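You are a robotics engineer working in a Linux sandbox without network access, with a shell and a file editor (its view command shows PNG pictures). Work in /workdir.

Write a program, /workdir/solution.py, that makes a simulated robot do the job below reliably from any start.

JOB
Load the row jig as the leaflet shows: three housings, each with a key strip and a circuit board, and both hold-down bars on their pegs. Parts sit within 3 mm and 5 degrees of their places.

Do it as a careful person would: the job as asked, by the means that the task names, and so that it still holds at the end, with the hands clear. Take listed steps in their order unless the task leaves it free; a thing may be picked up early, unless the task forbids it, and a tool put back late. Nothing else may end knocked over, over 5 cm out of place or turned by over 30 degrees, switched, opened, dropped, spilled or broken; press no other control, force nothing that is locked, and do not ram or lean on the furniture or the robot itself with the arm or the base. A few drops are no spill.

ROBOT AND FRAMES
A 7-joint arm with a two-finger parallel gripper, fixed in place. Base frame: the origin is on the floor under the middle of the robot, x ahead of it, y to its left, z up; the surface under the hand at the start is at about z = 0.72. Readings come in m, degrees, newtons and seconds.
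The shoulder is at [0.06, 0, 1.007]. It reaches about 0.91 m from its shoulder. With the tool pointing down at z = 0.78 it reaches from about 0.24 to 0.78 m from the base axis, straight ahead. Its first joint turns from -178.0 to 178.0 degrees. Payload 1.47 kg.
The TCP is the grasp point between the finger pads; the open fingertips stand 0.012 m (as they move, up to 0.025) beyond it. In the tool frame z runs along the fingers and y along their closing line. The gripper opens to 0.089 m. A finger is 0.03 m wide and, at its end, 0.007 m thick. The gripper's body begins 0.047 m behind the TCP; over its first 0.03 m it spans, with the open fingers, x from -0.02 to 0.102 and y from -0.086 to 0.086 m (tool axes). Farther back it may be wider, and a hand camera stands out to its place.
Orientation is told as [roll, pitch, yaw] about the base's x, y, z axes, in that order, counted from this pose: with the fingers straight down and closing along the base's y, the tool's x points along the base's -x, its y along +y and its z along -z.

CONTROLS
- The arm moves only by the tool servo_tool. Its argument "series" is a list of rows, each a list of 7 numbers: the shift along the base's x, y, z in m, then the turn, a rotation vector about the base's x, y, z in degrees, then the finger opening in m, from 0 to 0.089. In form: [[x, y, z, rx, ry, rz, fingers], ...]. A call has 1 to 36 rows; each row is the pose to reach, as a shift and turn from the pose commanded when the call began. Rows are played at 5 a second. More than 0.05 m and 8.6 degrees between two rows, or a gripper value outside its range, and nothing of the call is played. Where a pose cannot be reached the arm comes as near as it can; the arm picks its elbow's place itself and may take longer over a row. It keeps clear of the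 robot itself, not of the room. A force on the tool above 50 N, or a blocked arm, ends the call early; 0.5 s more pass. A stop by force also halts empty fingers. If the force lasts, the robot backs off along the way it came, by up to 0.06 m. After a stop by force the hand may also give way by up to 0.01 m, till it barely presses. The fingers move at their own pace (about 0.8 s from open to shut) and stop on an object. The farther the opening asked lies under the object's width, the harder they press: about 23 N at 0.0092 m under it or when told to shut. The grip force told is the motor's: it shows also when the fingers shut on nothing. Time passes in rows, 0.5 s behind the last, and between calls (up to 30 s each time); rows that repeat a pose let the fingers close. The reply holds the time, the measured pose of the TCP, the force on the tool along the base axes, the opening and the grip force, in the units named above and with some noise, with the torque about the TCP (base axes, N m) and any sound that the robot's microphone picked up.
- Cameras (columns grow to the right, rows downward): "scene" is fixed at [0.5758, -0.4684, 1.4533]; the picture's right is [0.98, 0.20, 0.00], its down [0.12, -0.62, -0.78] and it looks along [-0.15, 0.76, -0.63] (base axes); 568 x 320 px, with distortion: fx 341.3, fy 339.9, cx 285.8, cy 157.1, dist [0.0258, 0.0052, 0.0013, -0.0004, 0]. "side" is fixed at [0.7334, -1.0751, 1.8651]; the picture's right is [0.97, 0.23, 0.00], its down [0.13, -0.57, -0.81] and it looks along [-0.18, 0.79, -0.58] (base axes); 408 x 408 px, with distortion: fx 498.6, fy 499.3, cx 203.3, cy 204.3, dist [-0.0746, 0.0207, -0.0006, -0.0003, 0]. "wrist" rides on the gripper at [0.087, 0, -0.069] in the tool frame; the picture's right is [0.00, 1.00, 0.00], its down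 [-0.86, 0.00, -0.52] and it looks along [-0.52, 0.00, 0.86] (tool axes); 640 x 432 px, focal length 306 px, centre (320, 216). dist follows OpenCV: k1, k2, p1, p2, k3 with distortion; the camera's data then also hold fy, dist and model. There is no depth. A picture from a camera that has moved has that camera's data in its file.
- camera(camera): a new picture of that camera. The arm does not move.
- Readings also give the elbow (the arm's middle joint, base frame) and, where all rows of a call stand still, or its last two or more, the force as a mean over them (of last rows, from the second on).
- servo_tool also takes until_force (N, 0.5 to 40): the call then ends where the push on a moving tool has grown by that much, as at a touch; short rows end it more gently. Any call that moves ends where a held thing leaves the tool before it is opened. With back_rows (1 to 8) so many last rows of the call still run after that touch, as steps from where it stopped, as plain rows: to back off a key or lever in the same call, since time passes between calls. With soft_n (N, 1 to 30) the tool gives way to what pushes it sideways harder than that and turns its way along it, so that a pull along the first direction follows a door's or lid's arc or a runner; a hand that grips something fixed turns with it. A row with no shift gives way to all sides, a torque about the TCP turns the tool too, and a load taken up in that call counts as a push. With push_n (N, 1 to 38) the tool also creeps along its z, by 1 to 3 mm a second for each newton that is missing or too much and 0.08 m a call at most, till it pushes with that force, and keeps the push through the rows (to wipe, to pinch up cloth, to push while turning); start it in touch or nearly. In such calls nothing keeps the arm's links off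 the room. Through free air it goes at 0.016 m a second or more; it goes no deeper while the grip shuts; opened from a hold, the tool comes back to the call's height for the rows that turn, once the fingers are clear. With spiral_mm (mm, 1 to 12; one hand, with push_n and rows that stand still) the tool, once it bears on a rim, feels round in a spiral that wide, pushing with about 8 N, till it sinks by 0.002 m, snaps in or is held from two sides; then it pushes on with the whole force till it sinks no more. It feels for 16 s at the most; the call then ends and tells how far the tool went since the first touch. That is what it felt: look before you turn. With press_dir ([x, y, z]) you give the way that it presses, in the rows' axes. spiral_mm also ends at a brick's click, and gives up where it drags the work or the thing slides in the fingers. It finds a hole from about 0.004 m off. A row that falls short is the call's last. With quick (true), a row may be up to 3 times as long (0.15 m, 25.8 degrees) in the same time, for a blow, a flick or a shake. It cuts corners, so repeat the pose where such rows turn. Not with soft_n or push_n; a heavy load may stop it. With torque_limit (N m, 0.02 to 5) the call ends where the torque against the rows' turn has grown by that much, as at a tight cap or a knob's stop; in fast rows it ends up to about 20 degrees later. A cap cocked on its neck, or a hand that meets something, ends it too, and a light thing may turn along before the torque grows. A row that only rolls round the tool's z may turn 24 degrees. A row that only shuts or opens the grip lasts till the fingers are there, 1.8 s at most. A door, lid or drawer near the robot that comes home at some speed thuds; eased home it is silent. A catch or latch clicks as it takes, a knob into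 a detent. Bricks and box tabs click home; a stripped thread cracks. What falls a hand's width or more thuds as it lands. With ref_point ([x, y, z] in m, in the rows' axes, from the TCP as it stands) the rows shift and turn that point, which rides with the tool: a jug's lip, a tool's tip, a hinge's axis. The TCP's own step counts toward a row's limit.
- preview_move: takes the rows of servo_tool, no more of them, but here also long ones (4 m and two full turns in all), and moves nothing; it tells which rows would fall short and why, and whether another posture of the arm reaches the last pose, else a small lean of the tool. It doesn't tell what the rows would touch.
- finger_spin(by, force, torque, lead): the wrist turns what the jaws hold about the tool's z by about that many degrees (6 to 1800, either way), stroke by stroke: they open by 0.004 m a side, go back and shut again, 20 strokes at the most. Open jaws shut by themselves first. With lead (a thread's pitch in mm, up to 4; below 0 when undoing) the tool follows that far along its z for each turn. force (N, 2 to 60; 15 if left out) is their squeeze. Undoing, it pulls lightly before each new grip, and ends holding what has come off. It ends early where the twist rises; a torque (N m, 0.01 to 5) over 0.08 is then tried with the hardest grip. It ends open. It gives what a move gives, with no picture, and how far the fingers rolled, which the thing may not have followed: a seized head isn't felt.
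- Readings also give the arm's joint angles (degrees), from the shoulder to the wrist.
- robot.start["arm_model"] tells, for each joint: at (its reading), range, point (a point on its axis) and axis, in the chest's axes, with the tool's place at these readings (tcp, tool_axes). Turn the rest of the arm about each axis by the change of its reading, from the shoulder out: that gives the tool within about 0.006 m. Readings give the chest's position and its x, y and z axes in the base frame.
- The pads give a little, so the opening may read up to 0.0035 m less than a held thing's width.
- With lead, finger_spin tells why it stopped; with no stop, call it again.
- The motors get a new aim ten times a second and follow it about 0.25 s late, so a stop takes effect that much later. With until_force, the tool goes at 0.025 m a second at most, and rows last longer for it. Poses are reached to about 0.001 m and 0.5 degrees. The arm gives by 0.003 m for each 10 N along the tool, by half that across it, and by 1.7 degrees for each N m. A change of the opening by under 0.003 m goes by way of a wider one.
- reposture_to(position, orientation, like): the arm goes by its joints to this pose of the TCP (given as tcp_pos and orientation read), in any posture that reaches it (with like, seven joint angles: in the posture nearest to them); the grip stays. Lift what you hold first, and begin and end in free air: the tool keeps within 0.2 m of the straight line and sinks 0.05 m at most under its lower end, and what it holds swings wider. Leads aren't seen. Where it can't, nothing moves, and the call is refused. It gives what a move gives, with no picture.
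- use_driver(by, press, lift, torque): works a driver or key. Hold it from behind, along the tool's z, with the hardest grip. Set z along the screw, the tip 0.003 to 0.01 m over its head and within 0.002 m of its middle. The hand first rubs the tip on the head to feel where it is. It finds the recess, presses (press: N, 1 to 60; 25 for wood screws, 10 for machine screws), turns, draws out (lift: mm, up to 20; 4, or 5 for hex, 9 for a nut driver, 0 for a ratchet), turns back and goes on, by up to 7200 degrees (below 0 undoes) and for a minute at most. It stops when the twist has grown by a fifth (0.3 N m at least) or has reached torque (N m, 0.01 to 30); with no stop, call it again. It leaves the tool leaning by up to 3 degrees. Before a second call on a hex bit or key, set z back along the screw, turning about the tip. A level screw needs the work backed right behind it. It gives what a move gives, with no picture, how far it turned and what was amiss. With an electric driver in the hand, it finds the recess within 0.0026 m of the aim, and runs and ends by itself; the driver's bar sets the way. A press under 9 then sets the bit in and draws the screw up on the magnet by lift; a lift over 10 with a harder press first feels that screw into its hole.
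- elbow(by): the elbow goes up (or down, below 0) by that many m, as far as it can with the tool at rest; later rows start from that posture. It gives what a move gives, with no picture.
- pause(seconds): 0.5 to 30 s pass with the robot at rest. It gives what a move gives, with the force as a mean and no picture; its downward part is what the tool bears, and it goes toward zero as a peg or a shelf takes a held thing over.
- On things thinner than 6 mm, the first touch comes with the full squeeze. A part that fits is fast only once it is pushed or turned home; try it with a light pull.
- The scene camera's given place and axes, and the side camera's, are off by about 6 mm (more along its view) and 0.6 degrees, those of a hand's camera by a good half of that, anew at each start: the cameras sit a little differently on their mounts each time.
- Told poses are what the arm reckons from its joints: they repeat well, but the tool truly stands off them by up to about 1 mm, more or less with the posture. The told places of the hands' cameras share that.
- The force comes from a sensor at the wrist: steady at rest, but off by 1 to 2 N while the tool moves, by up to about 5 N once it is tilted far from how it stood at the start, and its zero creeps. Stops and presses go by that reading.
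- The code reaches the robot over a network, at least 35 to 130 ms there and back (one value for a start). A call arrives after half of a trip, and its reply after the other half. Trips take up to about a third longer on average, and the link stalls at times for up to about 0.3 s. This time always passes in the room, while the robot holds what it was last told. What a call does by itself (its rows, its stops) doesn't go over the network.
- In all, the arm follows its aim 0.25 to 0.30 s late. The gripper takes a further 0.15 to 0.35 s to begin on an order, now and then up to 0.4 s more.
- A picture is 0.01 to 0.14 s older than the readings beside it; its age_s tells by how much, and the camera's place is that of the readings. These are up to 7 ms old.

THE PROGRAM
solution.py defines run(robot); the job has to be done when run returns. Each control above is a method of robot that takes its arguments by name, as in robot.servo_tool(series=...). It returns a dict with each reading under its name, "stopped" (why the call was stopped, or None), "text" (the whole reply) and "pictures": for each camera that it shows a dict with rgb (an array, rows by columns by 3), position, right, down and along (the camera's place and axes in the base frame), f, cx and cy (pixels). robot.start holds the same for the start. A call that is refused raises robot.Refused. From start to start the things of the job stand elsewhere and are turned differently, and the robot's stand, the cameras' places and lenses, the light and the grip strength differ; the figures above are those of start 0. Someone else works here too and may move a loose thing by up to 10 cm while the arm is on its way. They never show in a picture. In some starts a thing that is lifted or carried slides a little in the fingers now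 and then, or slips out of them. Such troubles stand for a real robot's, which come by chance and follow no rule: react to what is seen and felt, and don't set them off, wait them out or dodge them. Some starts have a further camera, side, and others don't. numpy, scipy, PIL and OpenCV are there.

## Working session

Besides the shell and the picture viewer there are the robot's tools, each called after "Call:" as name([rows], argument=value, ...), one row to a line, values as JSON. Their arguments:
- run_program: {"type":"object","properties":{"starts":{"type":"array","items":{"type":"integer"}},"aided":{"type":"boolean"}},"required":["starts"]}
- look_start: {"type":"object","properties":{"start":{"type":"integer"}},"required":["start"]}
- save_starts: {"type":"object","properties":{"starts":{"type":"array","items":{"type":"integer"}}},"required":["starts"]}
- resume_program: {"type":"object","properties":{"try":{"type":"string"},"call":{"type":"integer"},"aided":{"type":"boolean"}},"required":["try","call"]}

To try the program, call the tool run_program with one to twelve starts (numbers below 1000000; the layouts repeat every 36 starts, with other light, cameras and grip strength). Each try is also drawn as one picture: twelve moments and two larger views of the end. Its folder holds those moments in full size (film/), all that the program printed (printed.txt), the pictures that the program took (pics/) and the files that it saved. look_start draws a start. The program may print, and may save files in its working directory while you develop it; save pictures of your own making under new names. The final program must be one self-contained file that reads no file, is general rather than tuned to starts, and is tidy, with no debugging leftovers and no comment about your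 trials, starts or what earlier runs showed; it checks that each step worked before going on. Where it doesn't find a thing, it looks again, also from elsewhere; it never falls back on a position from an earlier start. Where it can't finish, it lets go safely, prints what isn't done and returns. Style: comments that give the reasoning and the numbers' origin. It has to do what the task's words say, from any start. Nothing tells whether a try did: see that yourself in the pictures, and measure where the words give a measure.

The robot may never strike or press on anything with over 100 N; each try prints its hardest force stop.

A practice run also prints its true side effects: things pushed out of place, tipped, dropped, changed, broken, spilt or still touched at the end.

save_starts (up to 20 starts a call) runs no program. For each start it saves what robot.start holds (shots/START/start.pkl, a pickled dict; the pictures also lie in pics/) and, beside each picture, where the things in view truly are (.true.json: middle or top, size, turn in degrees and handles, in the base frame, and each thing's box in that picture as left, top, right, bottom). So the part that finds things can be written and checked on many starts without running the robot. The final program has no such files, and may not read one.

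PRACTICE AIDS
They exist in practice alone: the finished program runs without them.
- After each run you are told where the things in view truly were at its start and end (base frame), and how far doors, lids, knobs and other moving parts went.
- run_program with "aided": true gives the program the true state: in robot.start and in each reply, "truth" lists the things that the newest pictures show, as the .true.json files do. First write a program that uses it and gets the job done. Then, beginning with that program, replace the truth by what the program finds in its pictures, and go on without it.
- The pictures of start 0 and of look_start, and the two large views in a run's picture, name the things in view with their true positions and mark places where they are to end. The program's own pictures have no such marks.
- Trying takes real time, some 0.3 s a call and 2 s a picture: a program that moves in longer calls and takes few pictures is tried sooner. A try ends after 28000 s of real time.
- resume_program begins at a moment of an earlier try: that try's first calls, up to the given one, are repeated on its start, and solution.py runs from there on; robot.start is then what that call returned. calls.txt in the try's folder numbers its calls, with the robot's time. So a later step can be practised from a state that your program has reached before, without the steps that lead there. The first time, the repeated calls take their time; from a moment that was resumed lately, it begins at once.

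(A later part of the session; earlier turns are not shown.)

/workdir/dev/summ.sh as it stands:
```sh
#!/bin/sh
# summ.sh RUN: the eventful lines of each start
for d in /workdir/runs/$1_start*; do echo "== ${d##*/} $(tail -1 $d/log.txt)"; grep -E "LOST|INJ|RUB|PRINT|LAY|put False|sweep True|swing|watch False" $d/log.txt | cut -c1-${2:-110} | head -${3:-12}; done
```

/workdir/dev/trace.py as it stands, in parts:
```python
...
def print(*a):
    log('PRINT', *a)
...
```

Call:
run_program(starts=[400,412,418,425,434,437,440,443,446,449])

```text
start 400: the program ran to its end; ended at 892 s after 511 calls; force stops 0; side effects: none; picture: runs/061_start400/film.png
truly, at the start (base frame, m): control panel housing middle [0.305, 0.25, 0.735], turned -95.0 degrees; rubber key strip middle [0.518, -0.317, 0.735], turned -89.0 degrees; display circuit board middle [0.305, -0.321, 0.738], turned -90.0 degrees; control panel housing middle [0.417, 0.24, 0.735], turned -91.0 degrees; rubber key strip middle [0.551, -0.319, 0.735], turned -90.0 degrees; display circuit board middle [0.383, -0.32, 0.738], turned -88.0 degrees; control panel housing middle [0.55, 0.259, 0.735], turned 108.0 degrees; rubber key strip middle [0.585, -0.321, 0.735], turned -89.0 degrees; display circuit board middle [0.461, -0.319, 0.738], turned -90.0 degrees; hold-down bar middle [0.442, -0.434, 0.735], turned -90.0 degrees; hold-down bar middle [0.468, -0.498, 0.735], turned 87.0 degrees; leaflet middle [0.721, -0.132, 0.853], turned -90.0 degrees
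truly, at the end (base frame, m): control panel housing middle [0.431, -0.07, 0.745], turned -90.0 degrees; rubber key strip middle [0.365, -0.071, 0.737], turned -90.0 degrees; display circuit board middle [0.522, -0.07, 0.747], turned -90.0 degrees; control panel housing middle [0.343, -0.071, 0.745], turned -90.0 degrees; rubber key strip middle [0.452, -0.07, 0.737], turned -90.0 degrees; display circuit board middle [0.346, -0.071, 0.747], turned -90.0 degrees; control panel housing middle [0.52, -0.069, 0.745], turned -90.0 degrees; rubber key strip middle [0.541, -0.069, 0.737], turned -90.0 degrees; display circuit board middle [0.434, -0.069, 0.747], turned -90.0 degrees; hold-down bar middle [0.43, 0.023, 0.765], turned -90.0 degrees; hold-down bar middle [0.43, -0.164, 0.765], turned 90.0 degrees; leaflet middle [0.721, -0.132, 0.853], turned -90.0 degrees; foam parts rest middle [0.433, -0.32, 0.727], turned -89.0 degrees
truly, parts that move: mailer left inner wall turns from 90 (shut) to 0 (open) degrees: 0 at the start, 0 to 0 on the way, 0 at the end; mailer left wall top turns from 90 (shut) to 0 (open) degrees: 0 at the start, 0 to 0 on the way, 0 at the end; mailer left front ear turns from 90 (shut) to 0 (open) degrees: -0 at the start, -0 to -0 on the way, -0 at the end; mailer left outer wall turns from 90 (shut) to 0 (open) degrees: 0 at the start, 0 to 0 on the way, 0 at the end
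['[511] PRINT The jig is loaded.\n']

start 412: the program ran to its end; ended at 1024 s after 708 calls; force stops 0; side effects: none; picture: runs/061_start412/film.png
truly, at the start (base frame, m): control panel housing middle [0.01, 0.509, 0.735], turned -35.0 degrees; rubber key strip middle [0.569, 0.244, 0.735], turned -44.0 degrees; display circuit board middle [0.42, 0.093, 0.738], turned -46.0 degrees; control panel housing middle [0.115, 0.585, 0.735], turned -46.0 degrees; rubber key strip middle [0.594, 0.266, 0.735], turned -46.0 degrees; display circuit board middle [0.475, 0.148, 0.738], turned -44.0 degrees; control panel housing middle [0.168, 0.682, 0.735], turned -42.0 degrees; rubber key strip middle [0.619, 0.288, 0.735], turned -45.0 degrees; display circuit board middle [0.53, 0.203, 0.738], turned -46.0 degrees; hold-down bar middle [0.58, 0.095, 0.735], turned -46.0 degrees; hold-down bar middle [0.648, -0.006, 0.735], turned 162.0 degrees; foam parts rest middle [0.511, 0.182, 0.727], turned -45.0 degrees
truly, at the end (base frame, m): control panel housing middle [0.318, 0.362, 0.745], turned -45.0 degrees; rubber key strip middle [0.271, 0.315, 0.737], turned -45.0 degrees; display circuit board middle [0.258, 0.301, 0.747], turned -44.0 degrees; control panel housing middle [0.257, 0.3, 0.745], turned -45.0 degrees; rubber key strip middle [0.333, 0.377, 0.737], turned -45.0 degrees; display circuit board middle [0.384, 0.425, 0.747], turned -45.0 degrees; control panel housing middle [0.381, 0.423, 0.745], turned -45.0 degrees; rubber key strip middle [0.396, 0.439, 0.737], turned -45.0 degrees; display circuit board middle [0.319, 0.365, 0.747], turned -45.0 degrees; hold-down bar middle [0.252, 0.427, 0.765], turned -45.0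 degrees; hold-down bar middle [0.384, 0.294, 0.765], turned 135.0 degrees; leaflet middle [0.501, 0.598, 0.853], turned -45.0 degrees; foam parts rest middle [0.511, 0.182, 0.727], turned -45.0 degrees
truly, parts that move: mailer left inner wall turns from 90 (shut) to 0 (open) degrees: 0 at the start, 0 to 0 on the way, 0 at the end; mailer left outer wall turns from 90 (shut) to 0 (open) degrees: 0 at the start, 0 to 0 on the way, 0 at the end; mailer left wall top turns from 90 (shut) to 0 (open) degrees: 0 at the start, 0 to 0 on the way, 0 at the end
['[708] PRINT The jig is loaded.\n']

start 418: the program ran to its end; ended at 884 s after 514 calls; force stops 0; side effects: none; picture: runs/061_start418/film.png
truly, at the start (base frame, m): control panel housing middle [0.316, 0.298, 0.735], turned 86.0 degrees; rubber key strip middle [0.529, -0.278, 0.735], turned -92.0 degrees; display circuit board middle [0.317, -0.27, 0.738], turned -93.0 degrees; control panel housing middle [0.44, 0.297, 0.735], turned -91.0 degrees; rubber key strip middle [0.562, -0.281, 0.735], turned -93.0 degrees; display circuit board middle [0.395, -0.273, 0.738], turned -91.0 degrees; control panel housing middle [0.554, 0.295, 0.735], turned 98.0 degrees; rubber key strip middle [0.596, -0.284, 0.735], turned -92.0 degrees; display circuit board middle [0.473, -0.276, 0.738], turned -93.0 degrees; hold-down bar middle [0.413, -0.399, 0.735], turned -91.0 degrees; hold-down bar middle [0.415, -0.528, 0.735], turned -79.0 degrees; foam parts rest middle [0.444, -0.276, 0.727], turned -92.0 degrees
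truly, at the end (base frame, m): control panel housing middle [0.342, -0.02, 0.745], turned -90.0 degrees; rubber key strip middle [0.364, -0.02, 0.737], turned -90.0 degrees; display circuit board middle [0.345, -0.019, 0.747], turned -90.0 degrees; control panel housing middle [0.431, -0.02, 0.745], turned -90.0 degrees; rubber key strip middle [0.452, -0.02, 0.737], turned -90.0 degrees; display circuit board middle [0.434, -0.02, 0.747], turned -90.0 degrees; control panel housing middle [0.519, -0.02, 0.745], turned -90.0 degrees; rubber key strip middle [0.541, -0.019, 0.737], turned -90.0 degrees; display circuit board middle [0.521, -0.019, 0.747], turned -90.0 degrees; hold-down bar middle [0.43, 0.074, 0.765], turned -90.0 degrees; hold-down bar middle [0.43, -0.114, 0.765], turned -90.0 degrees; leaflet middle [0.731, -0.012, 0.853], turned -90.0 degrees; foam parts rest middle [0.444, -0.276, 0.727], turned -92.0 degrees
truly, parts that move: mailer left inner wall turns from 90 (shut) to 0 (open) degrees: 0 at the start, 0 to 0 on the way, 0 at the end; mailer left outer wall turns from 90 (shut) to 0 (open) degrees: 0 at the start, 0 to 0 on the way, 0 at the end; mailer left back ear turns from 90 (shut) to 0 (open) degrees: 0 at the start, 0 to 0 on the way, 0 at the end; mailer left wall top turns from 90 (shut) to 0 (open) degrees: 0 at the start, 0 to 0 on the way, 0 at the end
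['[514] PRINT The jig is loaded.\n']

start 425: the program ran to its end; ended at 719 s after 404 calls; force stops 0; side effects: none; picture: runs/061_start425/film.png
truly, at the start (base frame, m): control panel housing middle [0.084, 0.584, 0.735], turned -41.0 degrees; rubber key strip middle [0.632, 0.313, 0.735], turned -47.0 degrees; display circuit board middle [0.477, 0.167, 0.738], turned -48.0 degrees; control panel housing middle [0.165, 0.653, 0.735], turned -47.0 degrees; rubber key strip middle [0.658, 0.334, 0.735], turned -48.0 degrees; display circuit board middle [0.534, 0.22, 0.738], turned -46.0 degrees; control panel housing middle [0.318, 0.796, 0.735], turned 29.0 degrees; rubber key strip middle [0.684, 0.355, 0.735], turned -47.0 degrees; display circuit board middle [0.591, 0.273, 0.738], turned -48.0 degrees; hold-down bar middle [0.685, 0.136, 0.735], turned -29.0 degrees; hold-down bar middle [0.797, 0.072, 0.735], turned -42.0 degrees
truly, at the end (base frame, m): control panel housing middle [0.327, 0.369, 0.745], turned -45.0 degrees; rubber key strip middle [0.342, 0.384, 0.737], turned -45.0 degrees; display circuit board middle [0.329, 0.371, 0.747], turned -45.0 degrees; control panel housing middle [0.39, 0.431, 0.745], turned -45.0 degrees; rubber key strip middle [0.405, 0.445, 0.737], turned -45.0 degrees; display circuit board middle [0.455, 0.496, 0.747], turned -45.0 degrees; control panel housing middle [0.453, 0.494, 0.745], turned -45.0 degrees; rubber key strip middle [0.467, 0.509, 0.737], turned -45.0 degrees; display circuit board middle [0.391, 0.433, 0.747], turned -45.0 degrees; hold-down bar middle [0.322, 0.498, 0.765], turned -45.0 degrees; hold-down bar middle [0.456, 0.365, 0.765], turned -45.0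 degrees; leaflet middle [0.609, 0.619, 0.853], turned -45.0 degrees; foam parts rest middle [0.571, 0.253, 0.727], turned -47.0 degrees
truly, parts that move: mailer left inner wall turns from 90 (shut) to 0 (open) degrees: 0 at the start, 0 to 0 on the way, 0 at the end; mailer left wall top turns from 90 (shut) to 0 (open) degrees: 0 at the start, 0 to 0 on the way, 0 at the end; mailer left outer wall turns from 90 (shut) to 0 (open) degrees: 0 at the start, 0 to 0 on the way, 0 at the end; mailer left back ear turns from 90 (shut) to 0 (open) degrees: 0 at the start, 0 to 0 on the way, 0 at the end
['[404] PRINT The jig is loaded.\n']

start 434: the program ran to its end; ended at 740 s after 452 calls; force stops 0; side effects: none; picture: runs/061_start434/film.png
truly, at the start (base frame, m): control panel housing middle [0.124, 0.524, 0.735], turned -41.0 degrees; rubber key strip middle [0.66, 0.277, 0.735], turned -42.0 degrees; display circuit board middle [0.516, 0.121, 0.738], turned -44.0 degrees; control panel housing middle [0.191, 0.621, 0.735], turned -36.0 degrees; rubber key strip middle [0.685, 0.3, 0.735], turned -43.0 degrees; display circuit board middle [0.57, 0.178, 0.738], turned -42.0 degrees; control panel housing middle [0.287, 0.737, 0.735], turned -45.0 degrees; rubber key strip middle [0.709, 0.324, 0.735], turned -43.0 degrees; display circuit board middle [0.623, 0.235, 0.738], turned -44.0 degrees; hold-down bar middle [0.698, 0.138, 0.735], turned -44.0 degrees; hold-down bar middle [0.712, 0.069, 0.735], turned -51.0 degrees
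truly, at the end (base frame, m): control panel housing middle [0.363, 0.335, 0.745], turned -45.0 degrees; rubber key strip middle [0.379, 0.35, 0.737], turned -45.0 degrees; display circuit board middle [0.489, 0.459, 0.747], turned -45.0 degrees; control panel housing middle [0.426, 0.396, 0.745], turned -45.0 degrees; rubber key strip middle [0.441, 0.411, 0.737], turned -45.0 degrees; display circuit board middle [0.365, 0.336, 0.747], turned -45.0 degrees; control panel housing middle [0.488, 0.459, 0.745], turned -45.0 degrees; rubber key strip middle [0.503, 0.474, 0.737], turned -45.0 degrees; display circuit board middle [0.427, 0.398, 0.747], turned -46.0 degrees; hold-down bar middle [0.358, 0.462, 0.765], turned -45.0 degrees; hold-down bar middle [0.491, 0.329, 0.765], turned -45.0 degrees; leaflet middle [0.636, 0.607, 0.853], turned -45.0 degrees; foam parts rest middle [0.604, 0.214, 0.727], turned -43.0 degrees
truly, parts that move: mailer left inner wall turns from 90 (shut) to 0 (open) degrees: 0 at the start, 0 to 0 on the way, 0 at the end
['[452] PRINT The jig is loaded.\n']

start 437: the program ran to its end; ended at 727 s after 418 calls; force stops 0; side effects: none; picture: runs/061_start437/film.png
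truly, at the start (base frame, m): control panel housing middle [0.085, 0.438, 0.735], turned -50.0 degrees; rubber key strip middle [0.637, 0.172, 0.735], turned -47.0 degrees; display circuit board middle [0.482, 0.028, 0.738], turned -48.0 degrees; control panel housing middle [0.161, 0.52, 0.735], turned -48.0 degrees; rubber key strip middle [0.663, 0.193, 0.735], turned -48.0 degrees; display circuit board middle [0.539, 0.08, 0.738], turned -46.0 degrees; control panel housing middle [0.238, 0.607, 0.735], turned -36.0 degrees; rubber key strip middle [0.689, 0.215, 0.735], turned -47.0 degrees; display circuit board middle [0.597, 0.133, 0.738], turned -48.0 degrees; hold-down bar middle [0.652, 0.027, 0.735], turned -45.0 degrees; hold-down bar middle [0.757, -0.046, 0.735], turned 117.0 degrees; foam parts rest middle [0.576, 0.113, 0.727], turned -47.0 degrees; key carton middle [0.778, -0.205, 0.728], turned 43.0 degrees
truly, at the end (base frame, m): control panel housing middle [0.327, 0.228, 0.745], turned -45.0 degrees; rubber key strip middle [0.342, 0.244, 0.737], turned -44.0 degrees; display circuit board middle [0.328, 0.229, 0.747], turned -45.0 degrees; control panel housing middle [0.389, 0.29, 0.745], turned -45.0 degrees; rubber key strip middle [0.404, 0.305, 0.737], turned -45.0 degrees; display circuit board middle [0.39, 0.292, 0.747], turned -46.0 degrees; control panel housing middle [0.452, 0.353, 0.745], turned -45.0 degrees; rubber key strip middle [0.467, 0.368, 0.737], turned -45.0 degrees; display circuit board middle [0.452, 0.354, 0.747], turned -45.0 degrees; hold-down bar middle [0.323, 0.356, 0.765], turned -45.0 degrees; hold-down bar middle [0.455, 0.223, 0.765], turned 135.0 degrees; leaflet middle [0.537, 0.555, 0.853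], turned -44.0 degrees; foam parts rest middle [0.576, 0.113, 0.727], turned -47.0 degrees
truly, parts that move: mailer left inner wall turns from 90 (shut) to 0 (open) degrees: 0 at the start, 0 to 0 on the way, 0 at the end; mailer left wall top turns from 90 (shut) to 0 (open) degrees: 0 at the start, 0 to 0 on the way, 0 at the end
['[418] PRINT The jig is loaded.\n']

start 440: the program ran to its end; ended at 704 s after 412 calls; force stops 0; side effects: none; picture: runs/061_start440/film.png
truly, at the start (base frame, m): control panel housing middle [0.132, 0.402, 0.735], turned -42.0 degrees; rubber key strip middle [0.679, 0.149, 0.735], turned -43.0 degrees; display circuit board middle [0.533, -0.006, 0.738], turned -45.0 degrees; control panel housing middle [0.199, 0.503, 0.735], turned -47.0 degrees; rubber key strip middle [0.704, 0.171, 0.735], turned -44.0 degrees; display circuit board middle [0.587, 0.051, 0.738], turned -42.0 degrees; control panel housing middle [0.303, 0.634, 0.735], turned 102.0 degrees; rubber key strip middle [0.728, 0.194, 0.735], turned -43.0 degrees; display circuit board middle [0.641, 0.107, 0.738], turned -44.0 degrees; hold-down bar middle [0.684, -0.023, 0.735], turned -45.0 degrees; hold-down bar middle [0.761, -0.05, 0.735], turned -33.0 degrees; foam parts rest middle [0.622, 0.086, 0.727], turned -44.0 degrees
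truly, at the end (base frame, m): control panel housing middle [0.363, 0.192, 0.745], turned -45.0 degrees; rubber key strip middle [0.378, 0.208, 0.737], turned -45.0 degrees; display circuit board middle [0.364, 0.193, 0.747], turned -45.0 degrees; control panel housing middle [0.425, 0.255, 0.745], turned -45.0 degrees; rubber key strip middle [0.44, 0.27, 0.737], turned -45.0 degrees; display circuit board middle [0.427, 0.256, 0.747], turned -44.0 degrees; control panel housing middle [0.488, 0.317, 0.745], turned -45.0 degrees; rubber key strip middle [0.503, 0.332, 0.737], turned -45.0 degrees; display circuit board middle [0.488, 0.319, 0.747], turned -44.0 degrees; hold-down bar middle [0.359, 0.321, 0.765], turned -45.0 degrees; hold-down bar middle [0.491, 0.188, 0.765], turned -45.0 degrees; leaflet middle [0.636, 0.466, 0.853], turned -45.0 degrees; foam parts rest middle [0.622, 0.086, 0.727], turned -44.0 degrees
truly, parts that move: mailer left inner wall turns from 90 (shut) to 0 (open) degrees: 0 at the start, 0 to 0 on the way, 0 at the end
['[412] PRINT The jig is loaded.\n']

start 443: the program ran to its end; ended at 807 s after 488 calls; force stops 0; side effects: none; picture: runs/061_start443/film.png
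truly, at the start (base frame, m): control panel housing middle [0.316, 0.264, 0.735], turned -97.0 degrees; rubber key strip middle [0.505, -0.331, 0.735], turned -89.0 degrees; display circuit board middle [0.292, -0.332, 0.738], turned -91.0 degrees; control panel housing middle [0.434, 0.239, 0.735], turned -92.0 degrees; rubber key strip middle [0.538, -0.333, 0.735], turned -90.0 degrees; display circuit board middle [0.37, -0.332, 0.738], turned -89.0 degrees; control panel housing middle [0.535, 0.263, 0.735], turned 93.0 degrees; rubber key strip middle [0.572, -0.335, 0.735], turned -90.0 degrees; display circuit board middle [0.448, -0.332, 0.738], turned -91.0 degrees; hold-down bar middle [0.415, -0.479, 0.735], turned -80.0 degrees; hold-down bar middle [0.413, -0.562, 0.735], turned 92.0 degrees; foam parts rest middle [0.42, -0.333, 0.727], turned -90.0 degrees; leaflet middle [0.729, -0.07, 0.853], turned -90.0 degrees
truly, at the end (base frame, m): control panel housing middle [0.519, -0.07, 0.745], turned -90.0 degrees; rubber key strip middle [0.365, -0.071, 0.737], turned -90.0 degrees; display circuit board middle [0.521, -0.069, 0.747], turned -90.0 degrees; control panel housing middle [0.343, -0.071, 0.745], turned -90.0 degrees; rubber key strip middle [0.452, -0.07, 0.737], turned -90.0 degrees; display circuit board middle [0.346, -0.069, 0.747], turned -90.0 degrees; control panel housing middle [0.431, -0.07, 0.745], turned -90.0 degrees; rubber key strip middle [0.541, -0.07, 0.737], turned -90.0 degrees; display circuit board middle [0.433, -0.069, 0.747], turned -90.0 degrees; hold-down bar middle [0.43, 0.024, 0.765], turned -90.0 degrees; hold-down bar middle [0.43, -0.164, 0.765], turned 90.0 degrees; leaflet middle [0.729, -0.07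, 0.853], turned -90.0 degrees; foam parts rest middle [0.42, -0.333, 0.727], turned -90.0 degrees
truly, parts that move: mailer left inner wall turns from 90 (shut) to 0 (open) degrees: 0 at the start, 0 to 0 on the way, 0 at the end; mailer left wall top turns from 90 (shut) to 0 (open) degrees: 0 at the start, 0 to 0 on the way, 0 at the end
['[488] PRINT The jig is loaded.\n']

start 446: the program ran to its end; ended at 807 s after 507 calls; force stops 0; side effects: none; picture: runs/061_start446/film.png
truly, at the start (base frame, m): control panel housing middle [0.334, 0.406, 0.735], turned -92.0 degrees; rubber key strip middle [0.512, -0.183, 0.735], turned -84.0 degrees; display circuit board middle [0.301, -0.205, 0.738], turned -85.0 degrees; control panel housing middle [0.445, 0.403, 0.735], turned -92.0 degrees; rubber key strip middle [0.546, -0.182, 0.735], turned -85.0 degrees; display circuit board middle [0.379, -0.197, 0.738], turned -83.0 degrees; control panel housing middle [0.558, 0.39, 0.735], turned -91.0 degrees; rubber key strip middle [0.579, -0.181, 0.735], turned -84.0 degrees; display circuit board middle [0.456, -0.19, 0.738], turned -85.0 degrees; hold-down bar middle [0.409, -0.447, 0.735], turned 84.0 degrees; hold-down bar middle [0.468, -0.339, 0.735], turned -94.0 degrees; foam parts rest middle [0.428, -0.194, 0.727], turned -84.0 degrees; leaflet middle [0.724, 0.085, 0.853], turned -90.0 degrees
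truly, at the end (base frame, m): control panel housing middle [0.342, 0.08, 0.745], turned -90.0 degrees; rubber key strip middle [0.363, 0.079, 0.737], turned -90.0 degrees; display circuit board middle [0.52, 0.08, 0.747], turned -90.0 degrees; control panel housing middle [0.43, 0.079, 0.745], turned -90.0 degrees; rubber key strip middle [0.451, 0.08, 0.737], turned -90.0 degrees; display circuit board middle [0.343, 0.079, 0.747], turned -89.0 degrees; control panel housing middle [0.518, 0.08, 0.745], turned -90.0 degrees; rubber key strip middle [0.54, 0.08, 0.737], turned -90.0 degrees; display circuit board middle [0.432, 0.079, 0.747], turned -90.0 degrees; hold-down bar middle [0.43, -0.014, 0.765], turned 90.0 degrees; hold-down bar middle [0.43, 0.173, 0.765], turned -90.0 degrees; leaflet middle [0.724, 0.085, 0.853], turned -90.0 degrees; foam parts rest middle [0.428, -0.194, 0.727], turned -84.0 degrees
truly, parts that move: mailer left inner wall turns from 90 (shut) to 0 (open) degrees: 0 at the start, 0 to 0 on the way, 0 at the end; mailer left wall top turns from 90 (shut) to 0 (open) degrees: 0 at the start, 0 to 0 on the way, 0 at the end
['[507] PRINT The jig is loaded.\n']

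start 449: the program ran to its end; ended at 691 s after 391 calls; force stops 0; side effects: none; picture: runs/061_start449/film.png
truly, at the start (base frame, m): control panel housing middle [0.055, 0.458, 0.735], turned -40.0 degrees; rubber key strip middle [0.605, 0.208, 0.735], turned -44.0 degrees; display circuit board middle [0.455, 0.058, 0.738], turned -46.0 degrees; control panel housing middle [0.115, 0.549, 0.735], turned -43.0 degrees; rubber key strip middle [0.63, 0.231, 0.735], turned -46.0 degrees; display circuit board middle [0.51, 0.113, 0.738], turned -44.0 degrees; control panel housing middle [0.209, 0.621, 0.735], turned -52.0 degrees; rubber key strip middle [0.655, 0.253, 0.735], turned -45.0 degrees; display circuit board middle [0.566, 0.168, 0.738], turned -46.0 degrees; hold-down bar middle [0.623, 0.072, 0.735], turned -45.0 degrees; hold-down bar middle [0.703, -0.012, 0.735], turned -49.0 degrees; foam parts rest middle [0.546, 0.147, 0.727], turned -45.0 degrees
truly, at the end (base frame, m): control panel housing middle [0.292, 0.262, 0.745], turned -45.0 degrees; rubber key strip middle [0.307, 0.278, 0.737], turned -45.0 degrees; display circuit board middle [0.293, 0.264, 0.747], turned -45.0 degrees; control panel housing middle [0.355, 0.325, 0.745], turned -45.0 degrees; rubber key strip middle [0.37, 0.34, 0.737], turned -45.0 degrees; display circuit board middle [0.419, 0.39, 0.747], turned -45.0 degrees; control panel housing middle [0.417, 0.388, 0.745], turned -45.0 degrees; rubber key strip middle [0.432, 0.403, 0.737], turned -45.0 degrees; display circuit board middle [0.356, 0.327, 0.747], turned -45.0 degrees; hold-down bar middle [0.288, 0.391, 0.765], turned -45.0 degrees; hold-down bar middle [0.42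, 0.26, 0.765], turned -45.0 degrees; leaflet middle [0.562, 0.529, 0.853], turned -45.0 degrees; foam parts rest middle [0.546, 0.147, 0.727], turned -45.0 degrees
truly, parts that move: mailer left inner wall turns from 90 (shut) to 0 (open) degrees: 0 at the start, 0 to 0 on the way, 0 at the end
['[391] PRINT The jig is loaded.\n']
```

```bash
cd /workdir/dev; ./summ.sh 061 130 14; grep -h "DONE.*board" ../runs/061*/log.txt | awk '{print $5,$6,$7,$8,$9,$10}' | python3 -c "
import sys,numpy as np
a=np.array([l.split() for l in sys.stdin],float); print(len(a),a.mean(0).round(2),a.std(0).round(2),np.abs(a).max(0), np.sort(np.hypot(a[:,0],a[:,1]))[-5:].round(1))"; for d in ../runs/061*; do echo $d $(grep -c "put True" $d/log.txt) $(grep -c "watch" $d/log.txt); done
```

```text
== 061_start400 [511] end t 891.7 cpu 72
[164]   RUB -0.3 2.0 2.2 14.2 -0.2 -0.6
[230] PRINT back key strip: it is not where it was
[246] PRINT back key strip: it is not where it was
[254] sweep True
[360]     swing J [10.8, -28.5, -48.6, 122.4, 5.2, 94.3, -121.1]
[511] PRINT The jig is loaded.
== 061_start412 [708] end t 1023.9 cpu 30
[366]   RUB -1.4 -1.0 4.8 0.5 -0.3 0.3
[453]     swing J [5.2, -30.9, 40.1, 124.0, 19.3, 82.1, 82.7]
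[569]     swing J [95.5, -21.4, -53.1, 117.8, 4.4, 75.4, -91.6]
[708] PRINT The jig is loaded.
== 061_start418 [514] end t 884.4 cpu 32
[440] PRINT right hold-down bar: it slipped out of the fingers
[476]     swing J [38.3, -25.4, -45.5, 119.4, -17.2, 80.0, -1.1]
[514] PRINT The jig is loaded.
== 061_start425 [404] end t 719.1 cpu 24
[97] PRINT back housing: the way is blocked
[404] PRINT The jig is loaded.
== 061_start434 [452] end t 739.6 cpu 30
[83] PRINT back housing: it is not where it was
[221] PRINT back key strip: it slipped out of the fingers
[452] PRINT The jig is loaded.
== 061_start437 [418] end t 726.6 cpu 26
[2]     swing J [129.8, 20.0, -141.1, 118.6, 12.6, 77.2, 164.3]
[189] PRINT back key strip: the fingers did not close on it
[418] PRINT The jig is loaded.
== 061_start440 [412] end t 703.6 cpu 26
[412] PRINT The jig is loaded.
== 061_start443 [488] end t 806.8 cpu 24
[95]     swing J [-63.9, -29.5, 42.0, 123.1, 20.2, 79.5, -119.3]
[183]   RUB -0.6 1.0 2.3 13.6 -0.1 -0.1
[324]     swing J [12.5, -29.6, -49.5, 122.4, 4.3, 94.1, -120.0]
[469]     swing J [89.4, 26.6, -127.3, 117.0, 24.0, 81.7, -49.0]
[488] PRINT The jig is loaded.
== 061_start446 [507] end t 806.7 cpu 21
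[436]     swing J [88.4, -25.9, -51.9, 117.6, -20.6, 79.4, 43.1]
[507] PRINT The jig is loaded.
== 061_start449 [391] end t 691.1 cpu 32
[2]     swing J [39.6, -28.1, -35.5, 124.3, -16.1, 79.6, -169.6]
[82] PRINT back housing: it is not where it was
[163] PRINT middle key strip: it slipped out of the fingers
[391] PRINT The jig is loaded.
../runs/061_start400 11 49
../runs/061_start412 11 101
../runs/061_start418 13 59
../runs/061_start425 11 48
../runs/061_start434 11 52
../runs/061_start437 11 46
../runs/061_start440 11 49
../runs/061_start443 11 54
../runs/061_start446 11 57
../runs/061_start449 11 46Traceback (most recent call last):
  File "<string>", line 3, in <module>
    a=np.array([l.split() for l in sys.stdin],float); print(len(a),a.mean(0).round(2),a.std(0).round(2),np.abs(a).max(0), np.sort(np.hypot(a[:,0],a[:,1]))[-5:].round(1))
ValueError: could not convert string to float: 'board'
```

```bash
cd /workdir/dev; grep -h "DONE.*board" ../runs/061*/log.txt | awk '{print $6,$7,$8,$9,$10,$11}' | python3 -c "
import sys,numpy as np
a=np.array([l.split() for l in sys.stdin],float); print(len(a),a.mean(0).round(2),a.std(0).round(2),np.abs(a).max(0), np.sort(np.hypot(a[:,0],a[:,1]))[-5:].round(1))"; awk -F'[][]' '$2>=222 && $2<=300' ../runs/061_start400/log.txt | grep -v elbow | cut -c1-200; echo; awk -F'[][]' '$2>=180 && $2<=215' ../runs/061_start437/log.txt | grep -v elbow | cut -c1-200; echo;  awk -F'[][]' '$2>=85 && $2<=118' ../runs/061_start425/log.txt | grep -v elbow | cut -c1-220
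```

```text
30 [ 0.6   0.3  -0.07  0.16  0.02  0.14] [0.77 0.69 0.19 0.36 0.22 0.43] [2.1 1.4 0.4 0.9 0.7 1.2] [1.6 1.6 1.7 1.8 2.1]
[227]       fit 0.87 seen 3.00 (-0.3 21.2 13.0 0.0 -0.3 -0.1) d -0.1 -0.4 -0.7 0.0 -0.3 -0.1
[227]   inspect ho0.5:0.73/2.6 
[227] DONE middle key strip 0.1 -0.3 -0.7 0.0 -0.3 -0.1
[227] FILL back key strip t 405.0
[227]   grip (-376.0 126.9 1.6 -59.8 -4.9 15.9) (15, 0, 5.5)  (15, 110) 15.0 -17.3 15.5 59.9 0.0 -0.0 short 1.1 stretch 0.794
[230]       fit 0.00 seen 1.00 (-375.9 126.0 3.2 -59.8 -5.0 15.9) d -0.0 -1.8 -0.0 0.0 0.0 -0.2
[230] PRINT back key strip: it is not where it was
[230] FILL back key strip t 412.6
[230]   recheck key strip (-376.0 126.9 1.6 -59.8 -4.9 15.9)
[238]       fit 0.00 seen 3.00 (-389.1 118.0 -0.2 -62.5 -6.7 17.2) d -15.2 -2.0 -4.6 -2.5 -2.0 -1.0
[238]   scan key strip cpu 0.4 ['(629.9 -78.9 1.4 68.0 -0.4 88.0)']
[238]   inspect  
[244]   inspect ho-87.6:0.77/2.6 ho0.8:0.72/2.9 ho88.7:0.86/2.3 st-65.9:0.92/2.6 st21.5:0.85/3.0 
[244]   grip (629.9 -78.9 1.4 68.0 -0.4 88.0) (-45, 0, 5.5)  (15, 110) -55.0 16.5 10.6 75.1 8.4 -151.1 short 4.0 stretch 0.951
[246]       fit 0.50 seen 1.00 (629.1 -71.3 3.9 67.7 -0.2 87.9) d 7.5 2.7 -0.1 -0.2 -0.1 -0.2
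[246] PRINT back key strip: it is not where it was
[246] FILL back key strip t 436.1
[246]   recheck key strip (629.9 -78.9 1.4 68.0 -0.4 88.0)
[254]       fit 0.44 seen 2.63 (629.4 -81.0 7.2 76.9 -0.2 88.1) d -2.1 5.6 1.8 8.9 0.1 -0.1
[254]   scan key strip cpu 3.8 []
[254]   inspect  
[254] sweep True
[280]   scan key strip cpu 38.9 ['(250.0 153.5 10.2 -3.4 -0.1 1.2)']
[288]   inspect ho-87.6:0.77/2.6 ho0.8:0.72/2.9 ho88.7:0.84/2.3 st-65.9:0.93/2.6 st21.7:0.89/3.0 
[288]   grip (250.0 153.5 10.2 -3.4 -0.1 1.2) (0, 0, 1.5)   0.0 0.0 26.5 0.0 -0.0 180.0 short 0.0 stretch 0.851
[291]       fit 0.85 seen 1.00 (249.9 153.4 10.3 -3.4 -0.1 1.1) d -0.1 -0.1 0.1 0.0 0.0 -0.0
[296]     watch True (250.8 154.0 32.3 -2.6 -0.3 0.8) slide 0.5 -0.1 1.2 1.1 -0.2 -0.0 g 0.016 J3,7 [-22.7, 48.6]
[298]     watch True (-1.3 110.2 44.7 0.2 -0.2 0.4) slide -0.0 0.1 0.1 0.1 0.0 0.0 g 0.016 J3,7 [-21.1, 73.1]
[300]     watch True (-1.4 110.1 35.4 0.4 -0.2 -0.1) slide 0.0 0.0 0.0 0.1 -0.0 -0.0 g 0.016 J3,7 [-20.7, 73.0]

[183]       fit 0.95 seen 3.00 (-0.2 21.2 12.8 2.0 0.1 -0.4) d -0.4 0.8 -0.9 2.0 0.1 -0.4
[183]   inspect ho-0.7:0.78/2.6 
[183] DONE middle key strip -0.4 0.7 -0.9 2.0 0.1 -0.4
[183] FILL back key strip t 338.3
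[183]   grip (265.4 158.9 11.7 1.8 0.3 -1.9) (0, 0, 1.5)   0.0 0.0 26.5 0.0 -0.0 180.0 short 0.0 stretch 0.897
[185]       fit 0.85 seen 1.00 (265.3 158.7 11.5 1.8 0.3 -2.0) d -0.0 -0.2 -0.3 0.0 -0.0 -0.0
[189] PRINT back key strip: the fingers did not close on it
[189] FILL back key strip t 349.7
[189]   recheck key strip (265.3 158.7 11.5 1.8 0.3 -2.0)
[196]       fit 0.19 seen 2.42 (251.2 159.5 4.2 -0.9 -0.1 -2.4) d -14.1 0.1 -7.4 -2.8 -0.4 -0.4
[196]   scan key strip cpu 0.7 ['(255.4 129.9 10.7 0.7 -0.2 -1.2)']
[196]   inspect  
[202]   inspect ho-88.0:0.80/2.6 ho-0.7:0.73/2.9 ho88.5:0.85/2.4 st-66.5:0.95/2.7 st21.4:0.95/3.0 
[202]   grip (255.4 129.9 10.7 0.7 -0.2 -1.2) (0, 0, 1.5)   0.0 0.0 26.5 0.0 -0.0 180.0 short 0.0 stretch 0.856
[204]       fit 0.96 seen 1.00 (255.6 129.7 10.9 0.7 -0.2 -1.2) d 0.2 -0.2 0.1 0.0 -0.0 -0.0
[209]     watch True (255.5 129.3 31.3 0.8 -0.2 -1.1) slide 0.3 0.1 -0.1 -0.0 0.0 0.0 g 0.016 J3,7 [4.3, 66.8]
[211]     watch True (-0.1 109.0 43.6 0.1 -0.0 -0.2) slide 0.1 0.1 0.1 -0.0 -0.0 -0.0 g 0.016 J3,7 [8.2, 91.3]
[213]     watch True (-0.0 109.1 34.2 0.1 -0.1 -0.2) slide 0.1 0.0 0.1 -0.0 -0.0 -0.0 g 0.016 J3,7 [8.0, 91.5]
[215]     watch True (-0.1 108.9 30.8 0.1 -0.1 0.2) slide 0.1 -0.0 0.1 0.0 -0.0 -0.0 g 0.016 J3,7 [8.0, 91.1]
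[215]   put True 0.3 -0.6 17.1 0.1 -0.1 0.1

[89]       fit 0.85 seen 2.70 (0.6 0.4 9.7 0.6 -0.1 -0.2) d 0.6 0.4 -0.5 0.6 -0.1 -0.2
[89]   inspect  
[89] DONE middle housing 0.6 0.4 -0.5 0.6 -0.1 -0.2
[89] FILL back housing t 159.8
[89]   grip (-308.4 206.9 -0.3 0.4 -0.0 73.6) (-50, 0, 3)   -59.3 -1.4 29.6 -5.8 29.9 177.1 short 0.0 stretch 0.973
[91]       fit 0.97 seen 0.89 (-308.7 206.2 0.2 0.4 -0.0 73.7) d -0.7 0.1 0.4 -0.0 -0.0 0.0
[96]     watch True (-308.5 206.0 20.5 0.3 -0.1 73.7) slide -0.2 -0.6 -0.2 0.1 -0.1 -0.1 g 0.0701 J3,7 [-32.6, 53.7]
[97] PRINT back housing: the way is blocked
[101] FILL back housing t 191.6
[101]   recheck housing (-303.9 -1.3 35.7 0.1 0.1 14.8)
[110]       fit 0.35 seen 2.66 (-300.9 -1.3 9.5 -1.1 -5.3 14.7) d 2.9 -0.9 -26.3 -1.2 -5.4 -0.1
[110]   scan housing cpu 0.7 ['(-303.2 -0.7 0.0 0.6 -0.1 14.8)']
[110]   inspect  
[116]   inspect ho-89.0:0.86/2.6 ho0.3:0.79/2.9 
[116]   grip (-303.2 -0.7 0.0 0.6 -0.1 14.8) (0, 0, 3)   6.4 -0.0 25.6 -0.0 20.0 -0.0 short 0.0 stretch 0.853
[118]       fit 0.84 seen 0.90 (-303.4 -0.5 0.0 0.6 -0.2 14.9) d -0.2 0.3 0.0 -0.0 -0.0 0.0
```

```bash
cd /workdir/dev && ls && cat mk.sh && ./mk.sh && wc ../solution.py && awk 'length>120' ../solution.py | head; grep -n -i -E "trial|start [0-9]|earlier run|debug|trace|truth|open\(|pickle|imwrite" ../solution.py
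```

```text
a412.py
a412b.py
arm.py
arm_v10.py
arm_v2.py
arm_v3.py
arm_v7.py
arm_v9.py
b2.py
b3.py
b4.py
b5.py
b5x.py
b6.py
b7.py
b8.py
b9.py
ba.py
base.py
boards.pkl
brief.py
cfg.py
cfg2.py
cfg3.py
core.py
core_meas.py
core_v1.py
core_v10.py
core_v2.py
core_v3.py
core_v4.py
core_v5.py
core_v7.py
core_v9.py
data.pkl
dbg.py
drops.py
e.py
e1.py
e10.py
e11.py
e2.py
e3.py
e4.py
e5.py
e6.py
e7.py
e8.py
e9.py
ed.py
fk.py
gain317.py
geo.py
hous.pkl
inject.py
job.py
job_v1.py
job_v10.py
job_v2.py
job_v3.py
job_v4.py
job_v5.py
job_v6.py
job_v7.py
job_v8.py
job_v9.py
lg.sh
lib.py
log.txt
m1.py
m2.py
meanboard.npy
meas.py
mk.sh
mkboards.py
mkdata.py
mont.py
p1.py
p2.py
p3.py
p4.py
pics.py
prof.py
quiet.py
res400.py
sheet.py
st.py
state.py
summ.sh
t1.py
t10.py
t11.py
t12.py
t13.py
t2.py
t20.py
t21.py
t22.py
t23.py
t3.py
t30.py
t31.py
t32.py
t4.py
t5.py
t6.py
t7.py
t8.py
t9.py
trace.py
un.py
vw.py
x1.py
x1run.py
x2.py
x4.py
#!/bin/sh
cd /workdir/dev
cat core.py arm.py job.py "$@" > ../solution.py && python3 -m py_compile ../solution.py && wc -l ../solution.py
1405 ../solution.py
 1405 10560 75009 ../solution.py
```

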